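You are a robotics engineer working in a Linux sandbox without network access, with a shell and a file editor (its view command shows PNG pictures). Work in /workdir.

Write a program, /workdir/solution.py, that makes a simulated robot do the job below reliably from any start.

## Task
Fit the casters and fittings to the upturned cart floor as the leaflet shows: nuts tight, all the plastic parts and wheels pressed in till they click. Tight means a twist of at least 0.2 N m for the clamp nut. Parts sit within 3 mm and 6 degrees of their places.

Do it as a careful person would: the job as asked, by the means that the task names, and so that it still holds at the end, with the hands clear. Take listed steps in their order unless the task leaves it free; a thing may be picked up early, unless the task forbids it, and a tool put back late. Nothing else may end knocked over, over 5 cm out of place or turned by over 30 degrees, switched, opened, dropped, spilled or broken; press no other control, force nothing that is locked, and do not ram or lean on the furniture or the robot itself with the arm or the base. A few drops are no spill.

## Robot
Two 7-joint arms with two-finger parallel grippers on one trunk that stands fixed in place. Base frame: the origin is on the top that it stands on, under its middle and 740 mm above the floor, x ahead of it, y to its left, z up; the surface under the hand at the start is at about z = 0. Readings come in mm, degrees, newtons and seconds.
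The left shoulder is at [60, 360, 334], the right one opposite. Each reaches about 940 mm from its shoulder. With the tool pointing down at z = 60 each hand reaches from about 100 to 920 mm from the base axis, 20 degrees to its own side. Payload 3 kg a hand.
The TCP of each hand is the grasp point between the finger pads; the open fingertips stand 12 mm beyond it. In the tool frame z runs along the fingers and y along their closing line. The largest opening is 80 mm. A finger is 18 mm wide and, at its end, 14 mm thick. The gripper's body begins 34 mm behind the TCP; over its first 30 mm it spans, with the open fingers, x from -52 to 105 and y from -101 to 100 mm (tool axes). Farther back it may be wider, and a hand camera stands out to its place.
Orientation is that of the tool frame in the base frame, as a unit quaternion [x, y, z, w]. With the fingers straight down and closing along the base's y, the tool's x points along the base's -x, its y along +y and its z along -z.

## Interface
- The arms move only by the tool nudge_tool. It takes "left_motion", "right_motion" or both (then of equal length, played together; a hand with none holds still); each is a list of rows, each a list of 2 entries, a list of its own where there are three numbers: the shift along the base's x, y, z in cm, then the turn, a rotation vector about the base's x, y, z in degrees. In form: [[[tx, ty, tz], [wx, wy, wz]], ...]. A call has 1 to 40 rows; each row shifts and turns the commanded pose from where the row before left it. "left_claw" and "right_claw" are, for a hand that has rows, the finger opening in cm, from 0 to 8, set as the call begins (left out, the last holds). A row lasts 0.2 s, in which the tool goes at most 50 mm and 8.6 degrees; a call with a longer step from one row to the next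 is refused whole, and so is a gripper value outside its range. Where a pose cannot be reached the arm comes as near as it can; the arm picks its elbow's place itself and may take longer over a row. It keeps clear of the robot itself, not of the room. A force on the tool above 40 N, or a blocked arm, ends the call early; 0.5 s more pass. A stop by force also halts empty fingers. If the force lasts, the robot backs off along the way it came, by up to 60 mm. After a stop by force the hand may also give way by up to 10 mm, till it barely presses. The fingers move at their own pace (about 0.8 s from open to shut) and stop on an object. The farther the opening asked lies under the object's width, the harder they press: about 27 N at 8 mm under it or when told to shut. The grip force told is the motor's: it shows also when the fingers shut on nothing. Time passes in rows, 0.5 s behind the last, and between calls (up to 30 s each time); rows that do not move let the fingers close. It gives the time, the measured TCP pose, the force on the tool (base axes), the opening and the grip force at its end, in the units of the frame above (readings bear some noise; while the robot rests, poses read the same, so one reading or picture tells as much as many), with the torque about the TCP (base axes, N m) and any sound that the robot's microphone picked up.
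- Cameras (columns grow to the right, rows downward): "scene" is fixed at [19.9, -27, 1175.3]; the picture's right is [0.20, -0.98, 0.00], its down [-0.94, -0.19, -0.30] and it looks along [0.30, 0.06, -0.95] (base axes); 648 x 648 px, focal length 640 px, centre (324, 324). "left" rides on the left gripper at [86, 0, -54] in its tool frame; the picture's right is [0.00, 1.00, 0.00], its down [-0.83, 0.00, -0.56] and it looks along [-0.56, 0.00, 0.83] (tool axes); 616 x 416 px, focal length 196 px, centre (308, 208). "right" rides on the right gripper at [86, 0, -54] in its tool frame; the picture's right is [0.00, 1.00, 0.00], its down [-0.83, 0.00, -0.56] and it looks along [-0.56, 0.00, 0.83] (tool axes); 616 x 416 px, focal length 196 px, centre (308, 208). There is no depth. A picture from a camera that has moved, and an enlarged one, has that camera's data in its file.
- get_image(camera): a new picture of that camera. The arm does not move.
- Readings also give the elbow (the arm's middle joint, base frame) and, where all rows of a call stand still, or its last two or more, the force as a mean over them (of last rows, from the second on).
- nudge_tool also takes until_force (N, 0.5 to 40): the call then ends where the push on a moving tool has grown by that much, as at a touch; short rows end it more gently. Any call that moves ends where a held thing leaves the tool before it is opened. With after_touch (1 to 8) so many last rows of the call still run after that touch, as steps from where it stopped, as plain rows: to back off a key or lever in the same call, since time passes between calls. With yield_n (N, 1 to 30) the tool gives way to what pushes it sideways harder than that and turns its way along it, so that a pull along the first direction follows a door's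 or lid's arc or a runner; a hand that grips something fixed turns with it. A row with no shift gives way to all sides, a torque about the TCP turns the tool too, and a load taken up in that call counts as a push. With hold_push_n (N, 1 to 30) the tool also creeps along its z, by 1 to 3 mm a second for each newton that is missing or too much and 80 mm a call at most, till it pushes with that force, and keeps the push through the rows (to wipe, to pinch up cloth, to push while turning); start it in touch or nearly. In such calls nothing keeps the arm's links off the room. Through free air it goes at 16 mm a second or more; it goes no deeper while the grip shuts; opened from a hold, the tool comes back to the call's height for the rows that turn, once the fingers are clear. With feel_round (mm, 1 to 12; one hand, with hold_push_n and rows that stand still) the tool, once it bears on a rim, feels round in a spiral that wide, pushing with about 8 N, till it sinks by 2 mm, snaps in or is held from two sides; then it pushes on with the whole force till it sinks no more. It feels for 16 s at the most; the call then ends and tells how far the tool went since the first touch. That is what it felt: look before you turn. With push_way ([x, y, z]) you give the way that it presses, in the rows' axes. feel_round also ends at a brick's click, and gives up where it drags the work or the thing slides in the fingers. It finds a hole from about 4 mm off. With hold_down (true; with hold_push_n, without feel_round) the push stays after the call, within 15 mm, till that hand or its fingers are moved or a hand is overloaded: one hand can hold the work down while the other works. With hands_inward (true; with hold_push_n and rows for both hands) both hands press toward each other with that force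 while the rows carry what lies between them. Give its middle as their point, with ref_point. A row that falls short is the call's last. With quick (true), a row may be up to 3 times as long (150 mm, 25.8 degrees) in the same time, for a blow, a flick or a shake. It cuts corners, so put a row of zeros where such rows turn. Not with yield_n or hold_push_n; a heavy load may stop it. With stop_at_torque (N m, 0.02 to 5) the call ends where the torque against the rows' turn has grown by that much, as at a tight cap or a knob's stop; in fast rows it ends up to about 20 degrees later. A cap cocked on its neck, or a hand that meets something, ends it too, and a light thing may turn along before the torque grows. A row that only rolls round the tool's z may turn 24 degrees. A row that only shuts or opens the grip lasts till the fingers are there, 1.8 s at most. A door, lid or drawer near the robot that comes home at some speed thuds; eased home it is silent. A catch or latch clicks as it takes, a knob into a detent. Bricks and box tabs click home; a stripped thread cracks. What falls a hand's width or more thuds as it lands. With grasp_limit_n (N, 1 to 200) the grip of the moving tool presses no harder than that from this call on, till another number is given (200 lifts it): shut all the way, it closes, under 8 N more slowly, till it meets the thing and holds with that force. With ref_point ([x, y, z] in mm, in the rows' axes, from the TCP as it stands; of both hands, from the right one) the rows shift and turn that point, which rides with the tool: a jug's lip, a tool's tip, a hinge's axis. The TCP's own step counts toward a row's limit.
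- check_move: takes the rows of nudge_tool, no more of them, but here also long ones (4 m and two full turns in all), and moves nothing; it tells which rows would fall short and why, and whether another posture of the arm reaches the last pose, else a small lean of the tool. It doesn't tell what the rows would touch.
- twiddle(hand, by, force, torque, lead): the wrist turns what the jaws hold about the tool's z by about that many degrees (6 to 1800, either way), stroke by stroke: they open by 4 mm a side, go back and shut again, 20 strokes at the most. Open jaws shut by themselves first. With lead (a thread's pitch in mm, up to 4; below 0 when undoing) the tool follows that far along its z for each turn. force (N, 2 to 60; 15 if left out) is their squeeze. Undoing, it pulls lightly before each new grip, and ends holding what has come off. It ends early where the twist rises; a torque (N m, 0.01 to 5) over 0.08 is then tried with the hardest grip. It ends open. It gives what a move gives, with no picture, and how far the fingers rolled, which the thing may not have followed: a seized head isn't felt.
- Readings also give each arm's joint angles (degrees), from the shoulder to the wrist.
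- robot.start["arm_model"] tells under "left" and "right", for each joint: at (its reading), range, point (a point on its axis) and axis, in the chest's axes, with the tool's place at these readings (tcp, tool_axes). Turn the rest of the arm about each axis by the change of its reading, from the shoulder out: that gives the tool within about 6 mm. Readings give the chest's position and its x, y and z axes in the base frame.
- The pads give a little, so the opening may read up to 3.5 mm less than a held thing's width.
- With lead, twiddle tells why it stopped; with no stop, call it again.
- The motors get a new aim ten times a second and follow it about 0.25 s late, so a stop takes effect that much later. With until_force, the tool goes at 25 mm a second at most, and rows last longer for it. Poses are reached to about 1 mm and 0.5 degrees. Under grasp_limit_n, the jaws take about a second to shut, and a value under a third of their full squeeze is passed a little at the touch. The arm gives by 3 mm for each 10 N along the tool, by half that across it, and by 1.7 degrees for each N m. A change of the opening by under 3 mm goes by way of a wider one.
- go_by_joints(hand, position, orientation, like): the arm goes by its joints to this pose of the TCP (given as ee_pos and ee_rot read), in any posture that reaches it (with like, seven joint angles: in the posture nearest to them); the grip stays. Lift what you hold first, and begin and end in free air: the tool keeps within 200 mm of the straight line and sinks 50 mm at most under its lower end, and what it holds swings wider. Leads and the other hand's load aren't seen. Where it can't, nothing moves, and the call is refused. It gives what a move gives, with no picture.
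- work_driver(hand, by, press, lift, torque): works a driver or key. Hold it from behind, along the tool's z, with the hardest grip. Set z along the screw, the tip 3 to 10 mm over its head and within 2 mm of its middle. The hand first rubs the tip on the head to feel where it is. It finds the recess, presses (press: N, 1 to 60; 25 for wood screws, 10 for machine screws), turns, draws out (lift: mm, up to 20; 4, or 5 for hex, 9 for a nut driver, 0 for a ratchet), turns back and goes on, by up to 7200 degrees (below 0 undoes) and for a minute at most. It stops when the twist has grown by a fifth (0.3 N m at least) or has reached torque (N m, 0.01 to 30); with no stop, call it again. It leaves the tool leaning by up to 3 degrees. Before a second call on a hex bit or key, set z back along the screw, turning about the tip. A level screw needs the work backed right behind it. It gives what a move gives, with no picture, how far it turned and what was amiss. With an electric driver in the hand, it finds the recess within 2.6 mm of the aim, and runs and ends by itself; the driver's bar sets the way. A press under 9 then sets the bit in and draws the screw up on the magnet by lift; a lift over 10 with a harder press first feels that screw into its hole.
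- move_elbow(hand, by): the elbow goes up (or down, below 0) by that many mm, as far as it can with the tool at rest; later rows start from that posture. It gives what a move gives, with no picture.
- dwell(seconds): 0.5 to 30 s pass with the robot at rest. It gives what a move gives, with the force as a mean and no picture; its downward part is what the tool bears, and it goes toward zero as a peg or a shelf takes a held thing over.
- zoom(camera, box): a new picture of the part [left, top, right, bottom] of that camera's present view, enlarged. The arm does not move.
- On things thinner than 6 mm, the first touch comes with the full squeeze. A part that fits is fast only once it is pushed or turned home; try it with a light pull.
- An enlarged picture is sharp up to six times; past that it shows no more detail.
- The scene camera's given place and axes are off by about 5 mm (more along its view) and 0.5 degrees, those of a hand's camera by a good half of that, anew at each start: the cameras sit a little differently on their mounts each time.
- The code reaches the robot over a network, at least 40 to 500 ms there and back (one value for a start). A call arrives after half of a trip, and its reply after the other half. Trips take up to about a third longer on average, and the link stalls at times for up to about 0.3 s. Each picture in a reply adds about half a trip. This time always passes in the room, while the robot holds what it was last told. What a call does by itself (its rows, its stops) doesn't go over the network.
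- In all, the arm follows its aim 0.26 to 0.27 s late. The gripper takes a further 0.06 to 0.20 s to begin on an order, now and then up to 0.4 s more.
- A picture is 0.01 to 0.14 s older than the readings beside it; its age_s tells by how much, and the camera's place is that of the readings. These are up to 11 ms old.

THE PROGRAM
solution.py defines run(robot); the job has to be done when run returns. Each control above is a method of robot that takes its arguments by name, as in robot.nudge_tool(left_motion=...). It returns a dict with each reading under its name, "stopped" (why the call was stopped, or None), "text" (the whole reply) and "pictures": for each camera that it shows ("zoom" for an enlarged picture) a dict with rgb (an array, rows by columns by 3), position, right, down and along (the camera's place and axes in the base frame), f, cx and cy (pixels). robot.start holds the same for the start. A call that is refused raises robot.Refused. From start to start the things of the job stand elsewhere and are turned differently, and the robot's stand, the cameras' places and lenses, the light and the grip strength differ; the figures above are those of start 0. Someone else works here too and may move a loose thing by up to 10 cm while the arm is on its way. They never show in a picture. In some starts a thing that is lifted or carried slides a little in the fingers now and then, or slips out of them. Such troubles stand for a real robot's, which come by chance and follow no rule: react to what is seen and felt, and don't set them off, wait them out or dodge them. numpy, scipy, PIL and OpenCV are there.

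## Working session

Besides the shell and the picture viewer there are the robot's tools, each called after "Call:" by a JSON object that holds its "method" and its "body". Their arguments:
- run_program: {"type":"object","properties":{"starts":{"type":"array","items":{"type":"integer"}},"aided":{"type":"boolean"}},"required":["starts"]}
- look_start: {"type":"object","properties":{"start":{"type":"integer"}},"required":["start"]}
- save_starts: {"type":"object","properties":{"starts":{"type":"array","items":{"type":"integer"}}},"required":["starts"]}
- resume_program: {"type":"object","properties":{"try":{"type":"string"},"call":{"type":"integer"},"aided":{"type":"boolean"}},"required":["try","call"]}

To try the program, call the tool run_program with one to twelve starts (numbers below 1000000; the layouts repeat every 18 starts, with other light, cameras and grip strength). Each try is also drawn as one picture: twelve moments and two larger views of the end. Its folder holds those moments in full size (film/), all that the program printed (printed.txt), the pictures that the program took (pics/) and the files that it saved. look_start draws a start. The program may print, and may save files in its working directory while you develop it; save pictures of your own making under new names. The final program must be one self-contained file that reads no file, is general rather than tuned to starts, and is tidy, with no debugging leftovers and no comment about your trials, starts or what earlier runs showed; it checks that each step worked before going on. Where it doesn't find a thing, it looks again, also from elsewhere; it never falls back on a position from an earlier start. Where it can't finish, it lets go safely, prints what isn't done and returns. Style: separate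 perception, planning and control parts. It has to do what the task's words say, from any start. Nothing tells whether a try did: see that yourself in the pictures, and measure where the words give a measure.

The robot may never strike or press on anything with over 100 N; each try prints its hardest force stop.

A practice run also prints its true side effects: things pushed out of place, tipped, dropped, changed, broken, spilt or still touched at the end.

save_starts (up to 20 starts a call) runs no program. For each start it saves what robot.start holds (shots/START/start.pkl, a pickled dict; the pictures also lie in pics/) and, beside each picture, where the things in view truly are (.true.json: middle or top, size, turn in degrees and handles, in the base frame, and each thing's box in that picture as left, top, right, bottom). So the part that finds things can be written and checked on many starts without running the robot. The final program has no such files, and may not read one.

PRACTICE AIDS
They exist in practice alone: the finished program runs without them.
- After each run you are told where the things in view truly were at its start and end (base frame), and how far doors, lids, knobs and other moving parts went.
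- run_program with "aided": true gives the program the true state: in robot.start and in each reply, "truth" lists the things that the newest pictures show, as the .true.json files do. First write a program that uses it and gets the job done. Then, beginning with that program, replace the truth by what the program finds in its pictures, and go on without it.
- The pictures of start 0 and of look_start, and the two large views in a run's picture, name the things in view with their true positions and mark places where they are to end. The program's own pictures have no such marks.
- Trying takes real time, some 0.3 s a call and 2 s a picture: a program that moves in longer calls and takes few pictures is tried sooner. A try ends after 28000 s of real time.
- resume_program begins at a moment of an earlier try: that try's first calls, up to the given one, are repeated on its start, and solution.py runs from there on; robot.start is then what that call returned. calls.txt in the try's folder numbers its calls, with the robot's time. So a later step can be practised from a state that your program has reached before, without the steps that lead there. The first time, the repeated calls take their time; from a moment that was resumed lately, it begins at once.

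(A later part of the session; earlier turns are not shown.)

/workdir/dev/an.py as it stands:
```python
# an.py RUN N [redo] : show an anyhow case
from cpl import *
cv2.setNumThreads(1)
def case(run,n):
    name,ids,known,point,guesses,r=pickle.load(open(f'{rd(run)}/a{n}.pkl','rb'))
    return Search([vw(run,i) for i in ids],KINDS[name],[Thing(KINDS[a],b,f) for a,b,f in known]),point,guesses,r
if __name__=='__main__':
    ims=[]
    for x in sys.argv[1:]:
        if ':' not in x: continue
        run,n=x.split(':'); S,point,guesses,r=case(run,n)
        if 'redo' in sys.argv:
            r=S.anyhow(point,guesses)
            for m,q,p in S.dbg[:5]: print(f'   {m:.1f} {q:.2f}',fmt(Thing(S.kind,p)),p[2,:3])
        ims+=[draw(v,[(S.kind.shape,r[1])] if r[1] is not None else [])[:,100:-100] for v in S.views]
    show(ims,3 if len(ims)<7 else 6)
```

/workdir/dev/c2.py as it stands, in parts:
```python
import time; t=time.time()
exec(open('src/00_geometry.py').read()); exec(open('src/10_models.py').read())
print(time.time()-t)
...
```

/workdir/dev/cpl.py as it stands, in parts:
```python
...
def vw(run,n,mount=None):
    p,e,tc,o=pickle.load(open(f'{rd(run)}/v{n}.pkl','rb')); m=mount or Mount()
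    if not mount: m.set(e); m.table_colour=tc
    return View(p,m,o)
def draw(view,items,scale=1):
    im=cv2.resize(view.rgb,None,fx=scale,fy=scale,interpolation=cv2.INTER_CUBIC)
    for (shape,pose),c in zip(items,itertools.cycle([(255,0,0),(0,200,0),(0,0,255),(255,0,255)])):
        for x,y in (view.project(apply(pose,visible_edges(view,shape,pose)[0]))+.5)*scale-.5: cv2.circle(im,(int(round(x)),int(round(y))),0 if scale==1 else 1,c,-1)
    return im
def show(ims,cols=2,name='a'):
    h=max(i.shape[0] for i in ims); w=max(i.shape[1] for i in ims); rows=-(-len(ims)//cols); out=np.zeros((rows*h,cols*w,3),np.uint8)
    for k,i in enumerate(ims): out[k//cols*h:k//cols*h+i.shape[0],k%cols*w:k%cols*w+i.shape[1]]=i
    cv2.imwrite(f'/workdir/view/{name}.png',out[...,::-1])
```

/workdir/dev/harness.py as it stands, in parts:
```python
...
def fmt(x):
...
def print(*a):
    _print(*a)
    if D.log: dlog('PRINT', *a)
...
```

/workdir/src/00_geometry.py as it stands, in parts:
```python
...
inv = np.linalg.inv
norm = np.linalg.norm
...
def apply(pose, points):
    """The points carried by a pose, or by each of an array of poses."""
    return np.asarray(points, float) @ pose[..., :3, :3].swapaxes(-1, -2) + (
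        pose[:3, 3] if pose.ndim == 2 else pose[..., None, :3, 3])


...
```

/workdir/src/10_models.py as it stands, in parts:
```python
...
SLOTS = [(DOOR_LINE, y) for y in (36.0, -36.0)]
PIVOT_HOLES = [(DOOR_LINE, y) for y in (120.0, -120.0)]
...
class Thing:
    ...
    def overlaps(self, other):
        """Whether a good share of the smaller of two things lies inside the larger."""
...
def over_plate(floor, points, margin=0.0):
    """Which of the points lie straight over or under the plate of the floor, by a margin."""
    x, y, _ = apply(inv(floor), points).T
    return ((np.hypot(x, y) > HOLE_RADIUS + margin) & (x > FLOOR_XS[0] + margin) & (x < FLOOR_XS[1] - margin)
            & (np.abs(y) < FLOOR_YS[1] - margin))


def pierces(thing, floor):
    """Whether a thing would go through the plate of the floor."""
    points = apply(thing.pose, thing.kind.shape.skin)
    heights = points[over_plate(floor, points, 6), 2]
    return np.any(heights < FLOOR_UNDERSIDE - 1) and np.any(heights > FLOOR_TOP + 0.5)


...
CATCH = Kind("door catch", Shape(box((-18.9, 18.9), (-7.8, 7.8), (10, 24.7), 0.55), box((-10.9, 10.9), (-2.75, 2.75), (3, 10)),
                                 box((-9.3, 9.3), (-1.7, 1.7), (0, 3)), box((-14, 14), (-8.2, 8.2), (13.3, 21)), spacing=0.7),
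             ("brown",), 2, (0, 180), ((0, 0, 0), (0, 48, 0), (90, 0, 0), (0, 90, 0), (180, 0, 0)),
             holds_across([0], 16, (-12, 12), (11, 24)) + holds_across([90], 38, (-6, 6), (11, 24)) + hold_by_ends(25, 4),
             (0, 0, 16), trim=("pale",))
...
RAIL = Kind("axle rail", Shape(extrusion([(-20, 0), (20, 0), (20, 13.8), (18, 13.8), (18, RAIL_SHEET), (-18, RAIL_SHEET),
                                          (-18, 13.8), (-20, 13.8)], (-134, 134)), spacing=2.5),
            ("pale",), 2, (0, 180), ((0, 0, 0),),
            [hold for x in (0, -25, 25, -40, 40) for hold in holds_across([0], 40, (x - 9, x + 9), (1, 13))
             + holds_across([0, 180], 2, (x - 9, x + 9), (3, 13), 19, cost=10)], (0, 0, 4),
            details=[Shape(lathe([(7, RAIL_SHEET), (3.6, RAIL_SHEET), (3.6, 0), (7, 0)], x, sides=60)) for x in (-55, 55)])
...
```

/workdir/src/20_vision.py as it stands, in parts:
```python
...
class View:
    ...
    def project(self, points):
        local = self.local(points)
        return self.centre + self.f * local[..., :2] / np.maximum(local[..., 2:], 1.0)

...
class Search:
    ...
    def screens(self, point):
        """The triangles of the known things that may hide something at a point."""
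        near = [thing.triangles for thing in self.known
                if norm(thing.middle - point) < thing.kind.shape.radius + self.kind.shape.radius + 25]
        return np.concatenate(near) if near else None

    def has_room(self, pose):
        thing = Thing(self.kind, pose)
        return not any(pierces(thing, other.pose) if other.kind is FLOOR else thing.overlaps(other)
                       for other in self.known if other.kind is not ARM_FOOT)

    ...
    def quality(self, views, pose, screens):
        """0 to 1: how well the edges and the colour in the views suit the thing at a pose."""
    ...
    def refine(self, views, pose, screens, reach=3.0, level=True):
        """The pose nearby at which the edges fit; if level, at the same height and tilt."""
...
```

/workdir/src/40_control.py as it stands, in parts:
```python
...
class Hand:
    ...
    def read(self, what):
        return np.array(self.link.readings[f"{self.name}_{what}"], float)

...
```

```bash
cd /workdir && for s in 12 13; do echo "== $s"; W=170 ./S 036_start$s 52; done; W=200 ./L 036_start7 183 199 | cut -c1-200
```

```text
== 12
[96 t174] DROP hover (catch, 0) (309.8,-66.9,57 y-179 p0.2)
[113 t203] = find_parts catch 1 [[0.47,catch@[298 -68 25]L2],[0.28,catch@[304 -85 8]L2]]
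[126 t232] = anyhow catch q0.69 (catch@[306 -67 24]L0, ([ 0.04, -0.61, 0.79])) was [298 -68 25] cpu 14
[126 t232] > set_aside catch@[306 -67 24]L0,<left c6 w40 p6.0,6 o0
[159 t295] = find_parts catch 1 [[0.63,catch@[514 370 8]L2]]
[159 t295] > set_aside catch@[ 585 -366 12]L0,<right c7 w16 p6.0,6 o0
[203 t356] ! fit TROUBLE the catch is not where it was
[213 t373] = find_parts catch 1 [[0.59,catch@[ 612 -350. 8]L2]]
[213 t373] > set_aside catch@[ 612 -350. 8]L2,<right c25 w38 p6.0,6 o0
[273 t488] > set_aside rail@[345 271 6]L0,<right c13 w40 p6.0,6 o0
[302 t560] > set_aside catch@[514 370 8]L2,<right c55 w38 p6.0,6 o0
[348 t628] DROP travel (catch, 1) (313.4,-135.6,87 y179 p-19.6)
[362 t652] = find_parts fork 1 [[0.34,fork@[120 -12 19]L0],[0.09,fork@[186 -73 19]L4]]
[366 t670] = find_parts nut 1 []
[366 t670] = find_parts catch 1 [[0.64,catch@[ 309 -197 29]L4]]
[381 t706] = anyhow catch q0.77 (catch@[ 309 -196 29]L4, ([-0., -0., -1.])) was [ 309 -197 29] cpu 16
[399 t745] > survey .
[399 t745] = find_parts nut 1 [[0.66,nut@[ 193 -167 10]L0]]
[399 t745] > set_aside catch@[ 308 -196 29]L4,<left c18 w38 p6.0,6 o0
[426 t808] > set_aside catch@[532. 376. 12]L4,<left c32 w38 p6.0,6 o0
[463 t866] > set_aside catch@[377. 371 11]L2,<right c18 w40 p6.0,6 o0
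[473 t894] > set_aside catch@[380. 375 8]L2,<right c34 w38 p6.0,6 o0
[556 t1014] > press bush
[562 t1022] > set_aside bush@[ 186 -346 11]L0,<right c30 w18 p6.0,6 o0
[613 t1100] DROP hover (bush, 1) (309.2,-222.3,61 y45 p40.0)
[627 t1118] = find_parts fork 1 [[0.46,fork@[234 73 19]L0],[0.40,fork@[129 491 19]L0]]
[631 t1137] = find_parts bush 1 [[0.76,bush@[ 326. -231 26. ]L2],[0.24,bush@[403 -16. 26. ]L2]]
[646 t1168] = anyhow bush q0.77 (bush@[ 325 -231 25]L2, ([ 0.23, 0.97, -0.01])) was [ 326. -231 26. ] cpu 8
[646 t1168] > set_aside bush@[ 325 -231 25]L2,<left c41 w24 p3.5,6 o0
[668 t1206] > set_aside bush@[337 197 9. ]L2,<left c32 w18 p6.0,6 o0
[717 t1285] > press bush
[780 t1379] ! fit TROUBLE the left hand didnt get there: stopped in row 3 (left hand)
[792 t1398] = find_parts rail 1 [[0.72,rail@[461 147 6]L0]]
[805 t1424] = anyhow rail q0.54 (rail@[461 138 6]L0, ([-0.01, -0.04, -1. ])) was [461 147 6] cpu 12
[805 t1424] > set_aside rail@[461 138 6]L0,<left c7 w40 p6.0,6 o0
[847 t1673] ! set_aside TROUBLE the rail is stuck
[859 t1690] = find_parts rail 1 [[0.67,rail@[464 147 6]L0]]
[872 t1716] = anyhow rail q0.56 (rail@[462. 146 6]L0, ([-0. , -0.01, -1. ])) was [464 147 6] cpu 12
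[872 t1716] > set_aside rail@[462. 146 6]L0,<left c4 w40 p6.0,6 o1
[904 t1772] = find_parts rail 1 [[0.72,rail@[445 148 6]L0]]
[932 t1820] > press rail
[963 t1865] DROP travel (rail, 1) (358.1,-125.9,220 y77 p0.0)
[976 t1881] = find_parts rail 1 [[0.57,rail@[ 343 -129 6]L0],[0.44,rail@[ 323 -179. 23]L0]]
[991 t1918] = anyhow rail q0.64 (rail@[ 351 -119 36]L0, ([-0.05, -0.37, 0.93])) was [ 343 -129 6] cpu 15
[991 t1918] = find_parts nut 1 [[0.34,nut@[ 193 -167 10]L0]]
[995 t1939] > set_aside rail@[ 351 -119 36]L0,<left c16 w42 p6.0,6 o0
[1022 t1985] = find_parts rail 1 [[0.74,rail@[368 148 6]L0]]
[1072 t2067] DROP hover (fork, 0) (502.5,-0.3,84 y89 p-5.1)
[1085 t2084] = find_parts fork 1 []
[1098 t2113] = anyhow fork q0.08 (fork@[503 -3 47]L0, ([-0.01, -0.23, 0.97])) was [502 -18 38] cpu 24
[1098 t2113] PRINT EXC TypeError("cant multiply sequence by non-int of type numpy.bool")
== 13
[116 t215] > press catch
[178 t314] > press bush
[185 t324] > set_aside bush@[ 343 -241 11]L3,<right c27 w18 p6.0,6 o0
[212 t393] > set_aside bush@[ 552 -403 12]L2,<right c1 w18 p6.0,6 o0
[218 t398] > set_aside bush@[ 551 -407 9. ]L2,<right c25 w18 p6.0,6 o0
[257 t475] DROP travel (bush, 1) (320.0,-40.8,100 y-26 p-0.2)
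[270 t494] = find_parts bush 1 [[0.80,bush@[327 27 26. ]L2]]
[283 t522] = anyhow bush q0.45 (bush@[327 27 25]L2, ([0.31, 0.95, 0.03])) was [327 27 26. ] cpu 9
[283 t522] > set_aside bush@[327 27 25]L2,<right c4 w18 p6.0,6 o0
[307 t569] > set_aside bush@[ 423 -129 9. ]L2,<right c23 w18 p6.0,6 o0
[362 t662] > press bush
[394 t719] > press rail
[420 t762] DROP hover (rail, 1) (333.0,96.1,66 y-90 p0.0)
[433 t780] = find_parts rail 1 [[0.57,rail@[354 90 23]L0],[0.25,rail@[424 221 6]L0]]
[446 t811] = anyhow rail q0.72 (rail@[352. 100 43]L0, ([0.01, 0.02, 1. ])) was [354 90 23] cpu 17
[491 t906] DROP travel (fork, 0) (482.8,297.9,100 y60 p1.8)
[505 t930] = find_parts fork 2 [[0.58,fork@[457 277 19]L0],[0.22,fork@[153 680 18. ]L1],[0.18,fork@[213 702 19]L0]]
[517 t957] = anyhow fork q0.59 (fork@[457 277 19]L0, ([-0.01, 0. , 1. ])) was [457 277 19] cpu 27
[545 t1020] > survey .
[545 t1020] = find_parts fork 1 [[0.58,fork@[162 149 19]L0]]
[670 t1238] DROP hover (nut, 0) (503.1,149.8,70 y90 p0.0)
[683 t1256] = find_parts nut 1 [[0.73,nut@[497. 105 27]L0]]
[696 t1282] = anyhow nut q0.74 (nut@[497 106 29]L3, ([ 0. , -0.01, -1. ])) was [497. 105 27] cpu 10
[696 t1282] > set_aside nut@[497 106 29]L3,<right c10 w26 p6.0,6 o0
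[816 t1728] DROP hover (nut, 1) (503.4,41.7,71 y44 p20.0)
[830 t1752] = find_parts nut 1 [[0.49,nut@[496. 43. 27]L0]]
[842 t1772] = anyhow nut q0.78 (nut@[501 41 39. ]L0, ([-0., 0., 1.])) was [496. 43. 27] cpu 11
[842 t1772] > press nut
[893 t1892] > set_aside nut@[397 348 10]L3,<left c29 w26 p6.0,6 o0
[926 t1976] > set_aside nut@[395 349 15]L2,<right c11 w26 p6.0,6 o0
[980 t2062] ! fit TROUBLE the right hand finds no way
[1079 t2221] DROP hover (wheel, 3) (355.0,-14.7,98 y-0 p50.0)
[1093 t2246] = find_parts wheel 1 []
[1105 t2266] = anyhow wheel q0.20 (wheel@[351 -13 50]L0, ([ 0.04, 1. , -0.01])) was [351 -13 50] cpu 11
[1105 t2266] PRINT EXC TypeError("cant multiply sequence by non-int of type numpy.bool")
[186 t326] r 8 [ 5.73 10.71 -13.32] {claw: 8.0} (307.0,131.1,102.4 y-179.9 p0.1) F [0.8, -0.2, 0.7] M [-0.02, -0.06, 0.0] w 79.3 
[187 t326] r 1 [0. 0. 0.] (307.1,131.2,102.4 y-180.0 p0.1) F [-0.3, 0.3, -0.1] M [-0.02, -0.02, -0.01] w 79.3 
[188 t326] = near door catch q0.60 door catch@[313.2 132.5 27.7]L0 was [307.7 130.9 27.7]
[190 t328] r 1 [ 7.07 1.28 -0.96] {claw: 5.0} (313.9,132.5,100.7 y175.2 p-5.3) F [-0.2, 0.5, 0.3] M [-0.06, 0.02, 0.0] w 49.6 
[191 t330] r 8 [ 0.27 -0.02 -38.23] {uf: 4} (314.0,132.5,63.1 y175.2 p-5.3) F [-0.4, 0.2, 0.2] M [0.02, 0.0, -0.01] w 49.6 
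[192 t331] r 5 [ 0.17 -0.02 -21.66] {uf: 4} (315.5,132.1,41.1 y175.2 p-4.8) F [0.4, -0.2, -0.8] M [0.02, 0.01, 0.01] w 49.6 
[193 t332] r 2 [-1. 0. 0.] (313.4,131.4,41.1 y175.2 p-4.8) F [-0.3, 0.0, 0.8] M [0.02, -0.02, 0.01] w 49.6 
[194 t333] r 2 [1. 1. 0.] (314.9,132.8,41.2 y175.2 p-4.8) F [0.6, 0.0, 0.0] M [0.01, -0.01, -0.02] w 49.6 
[195 t334] r 2 [-1. 0. 0.] (313.6,133.1,40.9 y175.2 p-4.8) F [-0.3, 0.1, 0.5] M [0.01, -0.01, -0.02] w 49.6 
[196 t335] r 2 [ 1. -1. 0.] (314.7,132.6,40.9 y175.2 p-4.8) F [-0.4, 0.9, -0.9] M [0.01, -0.02, 0.01] w 49.6 
[197 t337] r 1 [0. 0. 0.] {claw: 0.0} (314.7,131.9,41.2 y175.2 p-4.8) F [0.3, 0.0, 0.8] M [0.02, 0.0, -0.02] w 37.5 
[198 t339] r 5 [ 0. 0. 30.] {uf: 9} (313.9,132.8,71.4 y175.2 p-4.8) F [0.4, 0.4, 0.1] M [0.04, -0.01, -0.01] w 1.2 
[198 t339] ! fit TROUBLE the door catch is not in the fingers
[198 t339] PRINT Trying again: the door catch is not in the fingers.
[198 t339] > recover door catch,(309.2,132.0,7.0 y90.0 p180.0)
[198 t339] > unload 
[199 t340] r 1 [0. 0. 0.] {claw: 0.9199999999999999} (314.0,132.8,71.3 y175.2 p-4.8) F [0.1, -0.3, 0.9] M [0.03, -0.04, 0.01] w 10.0 
```

```bash
cd /workdir/dev && export OMP_NUM_THREADS=1 OPENBLAS_NUM_THREADS=1 && cat > t21.py <<'E'
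from an import *
ims=[]
for run,n,m in (('036_start7',182,188),('036_start17',248,254),('036_start12',126,132)):
    S,point,guesses,r=case(run,n)
    for v in S.views+[vw(run,m)]:
        c=v.project(apply(r[1],CATCH.shape.middle)).astype(int); im=draw(v,[(CATCH.shape,r[1])],2); x,y=np.clip(c*2,200,[1032,632])
        ims.append(im[y-200:y+200,x-200:x+200])
show(ims,4)
E
python t21.py
```

```text
(no output)
```

View /workdir/view/a.png

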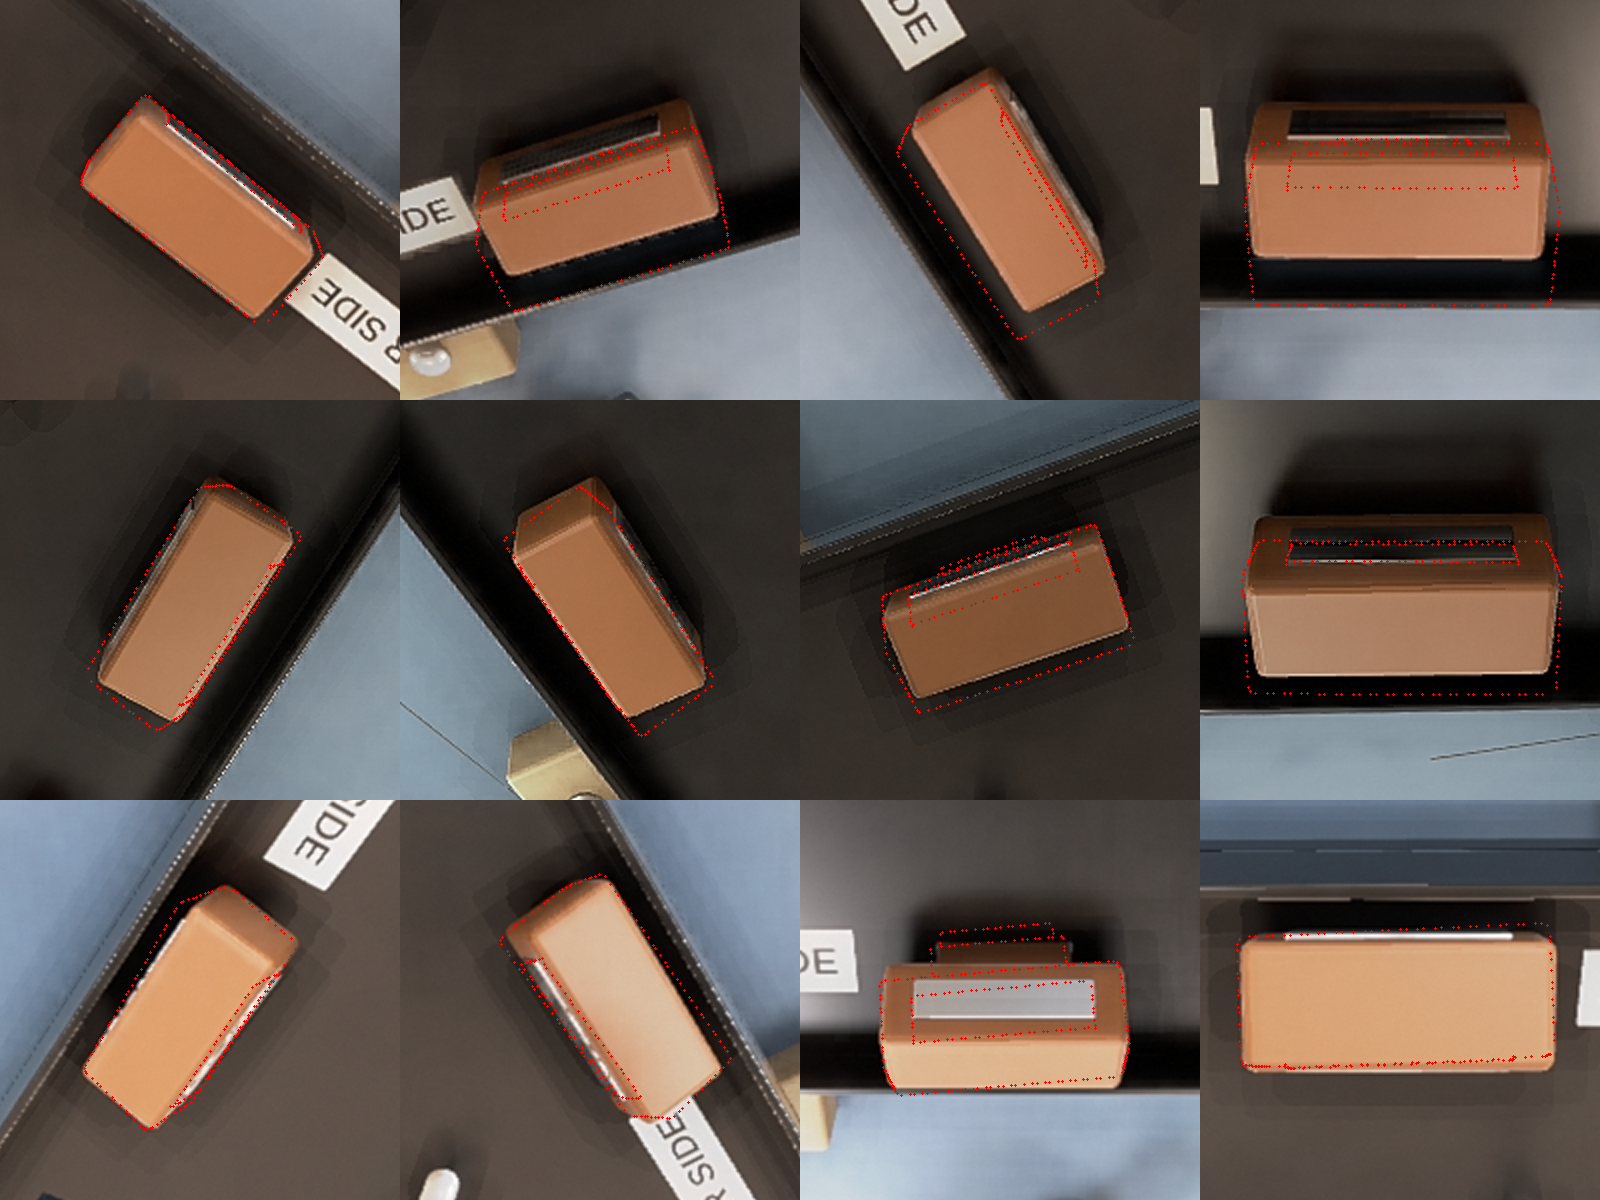

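```bash
cd /workdir && python - <<'E'
def sub(f,a,b,n=1):
    s=open(f).read(); assert s.count(a)>=1,(f,a); s=s.replace(a,b,n); open(f,'w').write(s)
sub('src/10_models.py','''    heights = points[over_plate(floor, points, 6), 2]
''','''    to_holes = norm(apply(inv(floor), points)[:, None, :2] - (SLOTS + PIVOT_HOLES), axis=2).min(axis=1)
    heights = points[over_plate(floor, points, 6) & (to_holes > 14), 2]
''')
E
W=220 ./L 036_start12 765 781; cd dev; export OMP_NUM_THREADS=1 OPENBLAS_NUM_THREADS=1; sed -i 's/\[:,100:-100\] for v in S.views/[:,(0 if S.kind is RAIL else 100):(None if S.kind is RAIL else -100)] for v in S.views/' an.py; python an.py 036_start12:805 036_start12:872 redo
```

```text
[768 t1366] l 2 [ -0. -84.79 -1.5 ] {claw: 8.0} (461.7,101.9,75.8 y-91.2 p0.1) F [-0.1, 0.3, -0.1] M [-0.01, -0.01, -0.01] w 79.6 
[769 t1367] l 1 [0. 0. 0.] (461.7,102.0,75.9 y-91.3 p-0.1) F [0.6, 0.2, -0.2] M [0.01, -0.01, 0.02] w 79.6 
[770 t1367] = near axle rail q0.70 axle rail@[461.9 142.5 6.9]L0 was [462.3 141.5 6.9]
[772 t1369] l 1 [-0.11 0.5 0.5 ] {claw: 5.2} (462.4,103.0,75.8 y-90.2 p-0.1) F [0.5, -0.2, 0.0] M [0.01, 0.04, -0.01] w 52.7 
[773 t1371] l 9 [ -0.81 -0.5 -40. ] {uf: 4} (464.4,101.9,35.9 y-90.2 p-0.1) F [0.4, 0.1, 0.0] M [-0.02, 0.0, -0.03] w 52.7 
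[774 t1372] l 3 [-3. 1. 0.] (461.5,102.5,35.7 y-90.2 p-0.1) F [0.7, 0.0, 0.4] M [0.02, 0.0, -0.03] w 52.7 
[775 t1374] l 4 [ 0.09 0. -19.3 ] {uf: 4} (461.2,101.9,16.5 y-90.6 p0.4) F [-0.8, -0.3, -0.8] M [0.01, 0.02, 0.03] w 52.7 
[776 t1375] l 2 [0. 1. 0.] (461.0,103.4,16.8 y-90.6 p0.4) F [-0.4, -0.7, 0.4] M [-0.04, 0.01, 0.02] w 52.7 
[777 t1376] l 2 [ 1. -1. 0.] (462.4,102.3,16.8 y-90.6 p0.4) F [1.4, 0.7, 0.9] M [-0.02, 0.01, -0.01] w 52.7 
[778 t1377] l 2 [-1. 0. 0.] (461.3,103.0,16.5 y-90.6 p0.4) F [0.2, -0.2, 0.4] M [0.01, -0.01, 0.0] w 52.7 
[779 t1378] l 1 [0. 0. 0.] {claw: 0.0} (461.1,102.1,16.7 y-90.6 p0.3) F [-3.3, 0.8, 1.5] M [0.23, -0.23, 0.03] w 39.8 
[780 t1379] l 10 [22.55 39.63 -0.3 ] {uf: 12} (461.8,103.8,16.7 y-90.6 p0.1) F [1.2, 0.5, 0.4] M [-0.11, -0.11, 0.13] w 39.8 TOUCH 3 ( 
[780 t1379] ! fit TROUBLE the left hand didnt get there: stopped in row 3 (left hand)
[780 t1379] PRINT Trying again: the left hand didnt get there: stopped in row 3 (left hand).
[780 t1379] > recover axle rail,(502.4,-104.2,17.0 y89.9 p180.0)
[780 t1379] > unload 
[781 t1380] l 6 [ 0. 0. 25.] {uf: 12} (461.3,103.7,16.7 y-90.3 p0.1) F [0.8, 0.0, 0.6] M [-0.09, -0.01, 0.05] w 39.8 TOUCH 3 ( 
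= anyhow axle rail q0.54 ('axle rail@[461.3 138.9   6.5]L0', array([-0.01, -0.04, -1.  ])) was [461.3 147.4   6.9] cpu 10
   16.4 0.54 axle rail@[461.3 138.9   6.5]L0 [-0.01 -0.04 -1.  ]
   16.2 0.53 axle rail@[460.6 138.3   5.3]L0 [-0.   -0.07 -1.  ]
   10.9 0.31 axle rail@[467.4 143.3  27.8]L0 [-0.07 -0.92 -0.39]
   9.8 0.27 axle rail@[469.9 136.   29.7]L0 [-0.04 -0.97 -0.24]
   9.0 0.21 axle rail@[470.  143.2  34.4]L0 [-0.12 -0.77  0.63]
= anyhow axle rail q0.56 ('axle rail@[462.  146.9   6.8]L0', array([-0.  , -0.01, -1.  ])) was [464.5 147.9   6.9] cpu 13
   17.2 0.56 axle rail@[462.  146.9   6.8]L0 [-0.   -0.01 -1.  ]
   16.1 0.52 axle rail@[461.9 138.6   7.1]L0 [-0.02 -0.03 -1.  ]
   15.9 0.50 axle rail@[462.1 155.9   6.8]L0 [-0.    0.01 -1.  ]
   14.6 0.47 axle rail@[463.7 132.3   7.1]L0 [-0.    0.14 -0.99]
   10.7 0.30 axle rail@[468.  129.5  28. ]L0 [-0.06 -0.93 -0.37]
```

View /workdir/view/a.png

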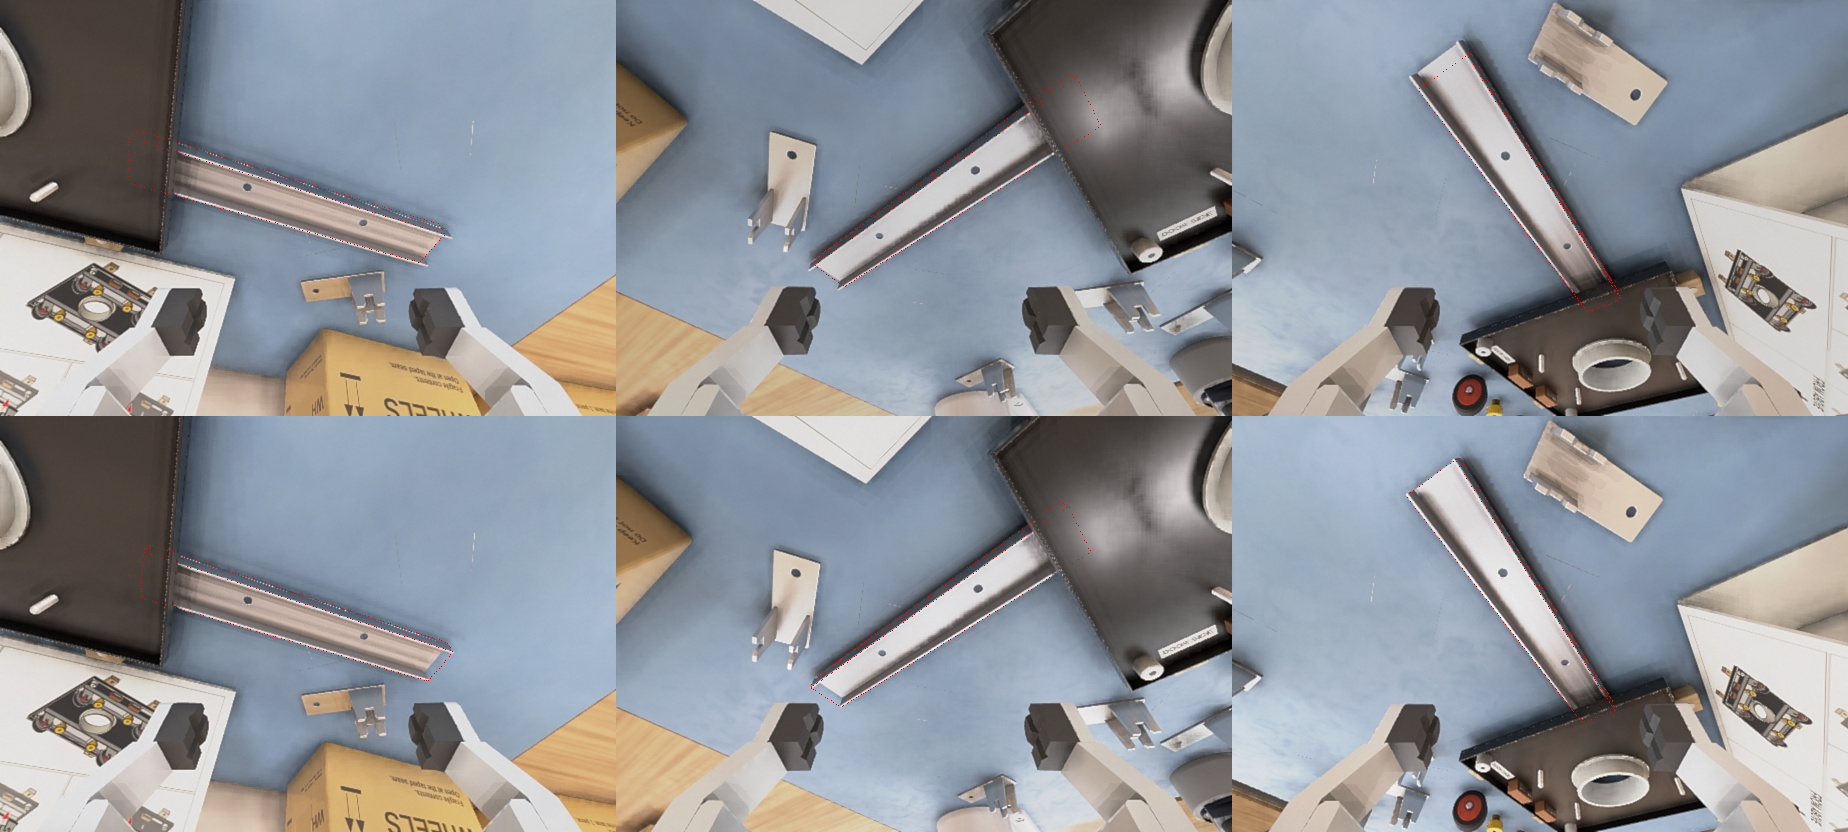

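```bash
cd /workdir; W=200 ./L 036_start12 818 824; W=200 ./L 036_start12 845 848;  W=200 ./L 036_start12 880 893; cd dev; export OMP_NUM_THREADS=1 OPENBLAS_NUM_THREADS=1; cat > t22.py <<'E'
from an import *
S,point,guesses,r=case('036_start12',805); sc=S.screens(point)
g=guesses[0]; print(fmt(Thing(RAIL,g)),S.quality(S.views,g,sc),S.has_room(g))
for reach in (12,6,3,2):
    p=S.refine(S.views,g,sc,reach,level=False); th=Thing(RAIL,p); print(reach,fmt(th),p[2,:3],S.quality(S.views,p,sc),S.has_room(p),th.bottom,[k.kind.name for k in S.known if th.overlaps(k)])
E
python t22.py
```

```text
[818 t1453] l 2 [ 0. -1. 0.] (461.0,135.5,17.7 y-90.6 p0.1) F [0.0, -1.0, 0.3] M [0.01, 0.01, 0.02] w 51.7 
[819 t1454] l 2 [1. 0. 0.] (461.5,134.5,17.6 y-90.6 p0.1) F [-0.3, -0.5, 0.0] M [0.02, -0.01, 0.01] w 51.7 
[820 t1455] l 2 [0. 1. 0.] (462.2,135.7,17.4 y-90.6 p0.1) F [-0.1, -0.8, -0.5] M [-0.03, 0.02, 0.04] w 51.7 
[821 t1457] l 1 [0. 0. 0.] {claw: 0.0} (461.9,135.9,17.4 y-90.2 p0.1) F [-0.6, 0.1, -0.5] M [0.0, -0.19, 0.02] w 39.5 
[822 t1458] l 5 [ 0. 0. 30.] {uf: 9} (461.7,136.0,17.4 y-90.0 p0.2) F [-0.1, 0.1, 0.5] M [-0.13, 0.01, 0.03] w 39.5 TOUCH 5 ( 
[823 t1467] l 40 [0. 0. 0.] {hold_push_n: 10} (462.0,136.0,18.1 y-90.2 p0.4) F [0.0, -3.2, -10.1] M [0.2, -0.22, 0.13] w 39.5 
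[824 t1475] l 40 [0. 0. 0.] {hold_push_n: 10} (462.0,136.2,18.1 y-90.3 p0.3) F [0.6, -1.6, -10.0] M [0.14, -0.13, 0.06] w 39.5 
[845 t1656] l 40 [0. 0. 0.] {hold_push_n: 10} (461.9,136.3,18.3 y-90.3 p-0.0) F [0.5, -0.9, -8.8] M [0.0, -0.19, 0.01] w 39.5 
[846 t1665] l 40 [0. 0. 0.] {hold_push_n: 10} (461.9,136.3,18.3 y-90.5 p-0.0) F [0.4, -0.8, -8.6] M [0.06, -0.18, 0.01] w 39.5 
[847 t1673] l 40 [0. 0. 0.] {hold_push_n: 10} (461.9,136.3,18.3 y-90.5 p-0.0) F [-0.6, -0.1, -9.7] M [-0.04, -0.21, 0.0] w 39.5 
[847 t1673] ! set_aside TROUBLE the axle rail is stuck
[847 t1673] PRINT Trying again: the axle rail is stuck.
[847 t1673] > recover axle rail,(502.4,-104.2,17.0 y89.9 p180.0)
[847 t1673] > unload 
[848 t1674] l 5 [ 0. 0. 25.] {uf: 12} (462.3,136.2,18.9 y-90.5 p0.2) F [-0.4, 0.4, -3.5] M [-0.03, -0.04, -0.11] w 39.5 TOUCH 3 ( 
[880 t1736] l 1 [-0.75 -1.22 0.92] {claw: 5.2} (462.1,146.2,76.3 y-90.4 p0.0) F [-0.1, 0.5, -0.2] M [0.04, 0.0, -0.02] w 51.7 
[881 t1738] l 9 [ -0.25 -0.32 -40.38] {uf: 4} (462.0,145.4,37.6 y-90.8 p-0.2) F [0.2, -0.6, 0.6] M [-0.03, 0.03, -0.02] w 51.7 
[882 t1739] l 2 [ 0. 0. -2.] (461.8,145.3,35.1 y-90.8 p-0.2) F [-0.3, -0.2, 0.3] M [0.0, 0.0, -0.02] w 51.7 
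[883 t1741] l 4 [ 0.05 0.58 -18.98] {uf: 4} (461.4,145.3,15.9 y-90.8 p-0.2) F [-0.2, 0.0, 0.3] M [0.0, 0.0, 0.02] w 51.7 
[884 t1742] l 2 [0. 1. 0.] (460.7,147.0,15.7 y-90.8 p-0.2) F [0.5, 0.5, -0.1] M [-0.02, 0.02, 0.01] w 51.7 
[885 t1743] l 2 [ 1. -1. 0.] (462.8,145.8,15.9 y-90.8 p-0.2) F [-0.8, -0.1, 0.6] M [0.01, -0.02, -0.03] w 51.7 
[886 t1744] l 2 [-1. 0. 0.] (461.6,146.4,15.4 y-90.8 p-0.2) F [-0.7, -0.2, -0.6] M [0.01, 0.01, 0.01] w 51.7 
[887 t1745] l 1 [0. 0. 0.] {claw: 0.0} (461.9,146.4,15.5 y-90.6 p-0.1) F [-0.4, -0.2, 0.2] M [-0.18, 0.1, -0.09] w 39.6 
[888 t1747] l 6 [ 7.77 28.45 0.62] {uf: 12} (470.0,174.2,16.0 y-90.4 p0.2) F [0.2, 1.2, -0.8] M [-0.2, 0.05, -0.03] w 39.6 
[889 t1750] l 5 [ 0. 0. 30.] {uf: 9} (468.9,175.6,46.3 y-90.4 p0.2) F [-0.5, 0.4, -1.5] M [0.02, -0.03, 0.02] w 39.6 
[889 t1750] > unload [(444.0,148.1,16.4 y179.5 p0.0)]
[890 t1751] l 5 [ 0. 0. 25.] {uf: 12} (469.0,174.5,70.6 y-90.4 p0.1) F [0.2, -0.9, -2.4] M [0.02, -0.02, 0.03] w 39.6 
[892 t1755] l 12 [-25. -26.44 -0.6 ] (444.5,147.8,72.1 y179.5 p0.0) F [0.2, 0.5, -2.5] M [0.02, 0.0, -0.01] w 39.6 
[893 t1755] l 1 [ -0.5 0.26 -25.69] (443.8,146.8,44.8 y179.7 p0.2) F [1.2, 0.2, -2.5] M [0.02, 0.01, -0.03] w 39.6 
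axle rail@[461.3 147.4   6.9]L0 0.5516967799164669 True
12 axle rail@[462.1 148.    2.3]L0 [ 0.   -0.03  1.  ] 0.5226627801615298 True -5.310970377419134 []
6 axle rail@[461.6 147.7   6.5]L0 [-0.  0.  1.] 0.5674016477983853 True -0.5460003416135202 []
3 axle rail@[461.6 147.7   6.5]L0 [-0.  0.  1.] 0.56708848031245 True -0.47612336538480765 []
2 axle rail@[461.6 147.7   6.5]L0 [-0.  0.  1.] 0.566504465683303 True -0.4744111909689672 []
```

```bash
cd /workdir && ls && wc -l src/*.py
```

```text
K
L
S
build.py
dev
lst.py
mont.py
pics
runs
shots
solution.py
src
src_bak_0330
start0
tile.py
view
   197 src/00_geometry.py
   247 src/10_models.py
   511 src/20_vision.py
   451 src/30_planning.py
   160 src/40_control.py
   539 src/50_job.py
  2105 total
```

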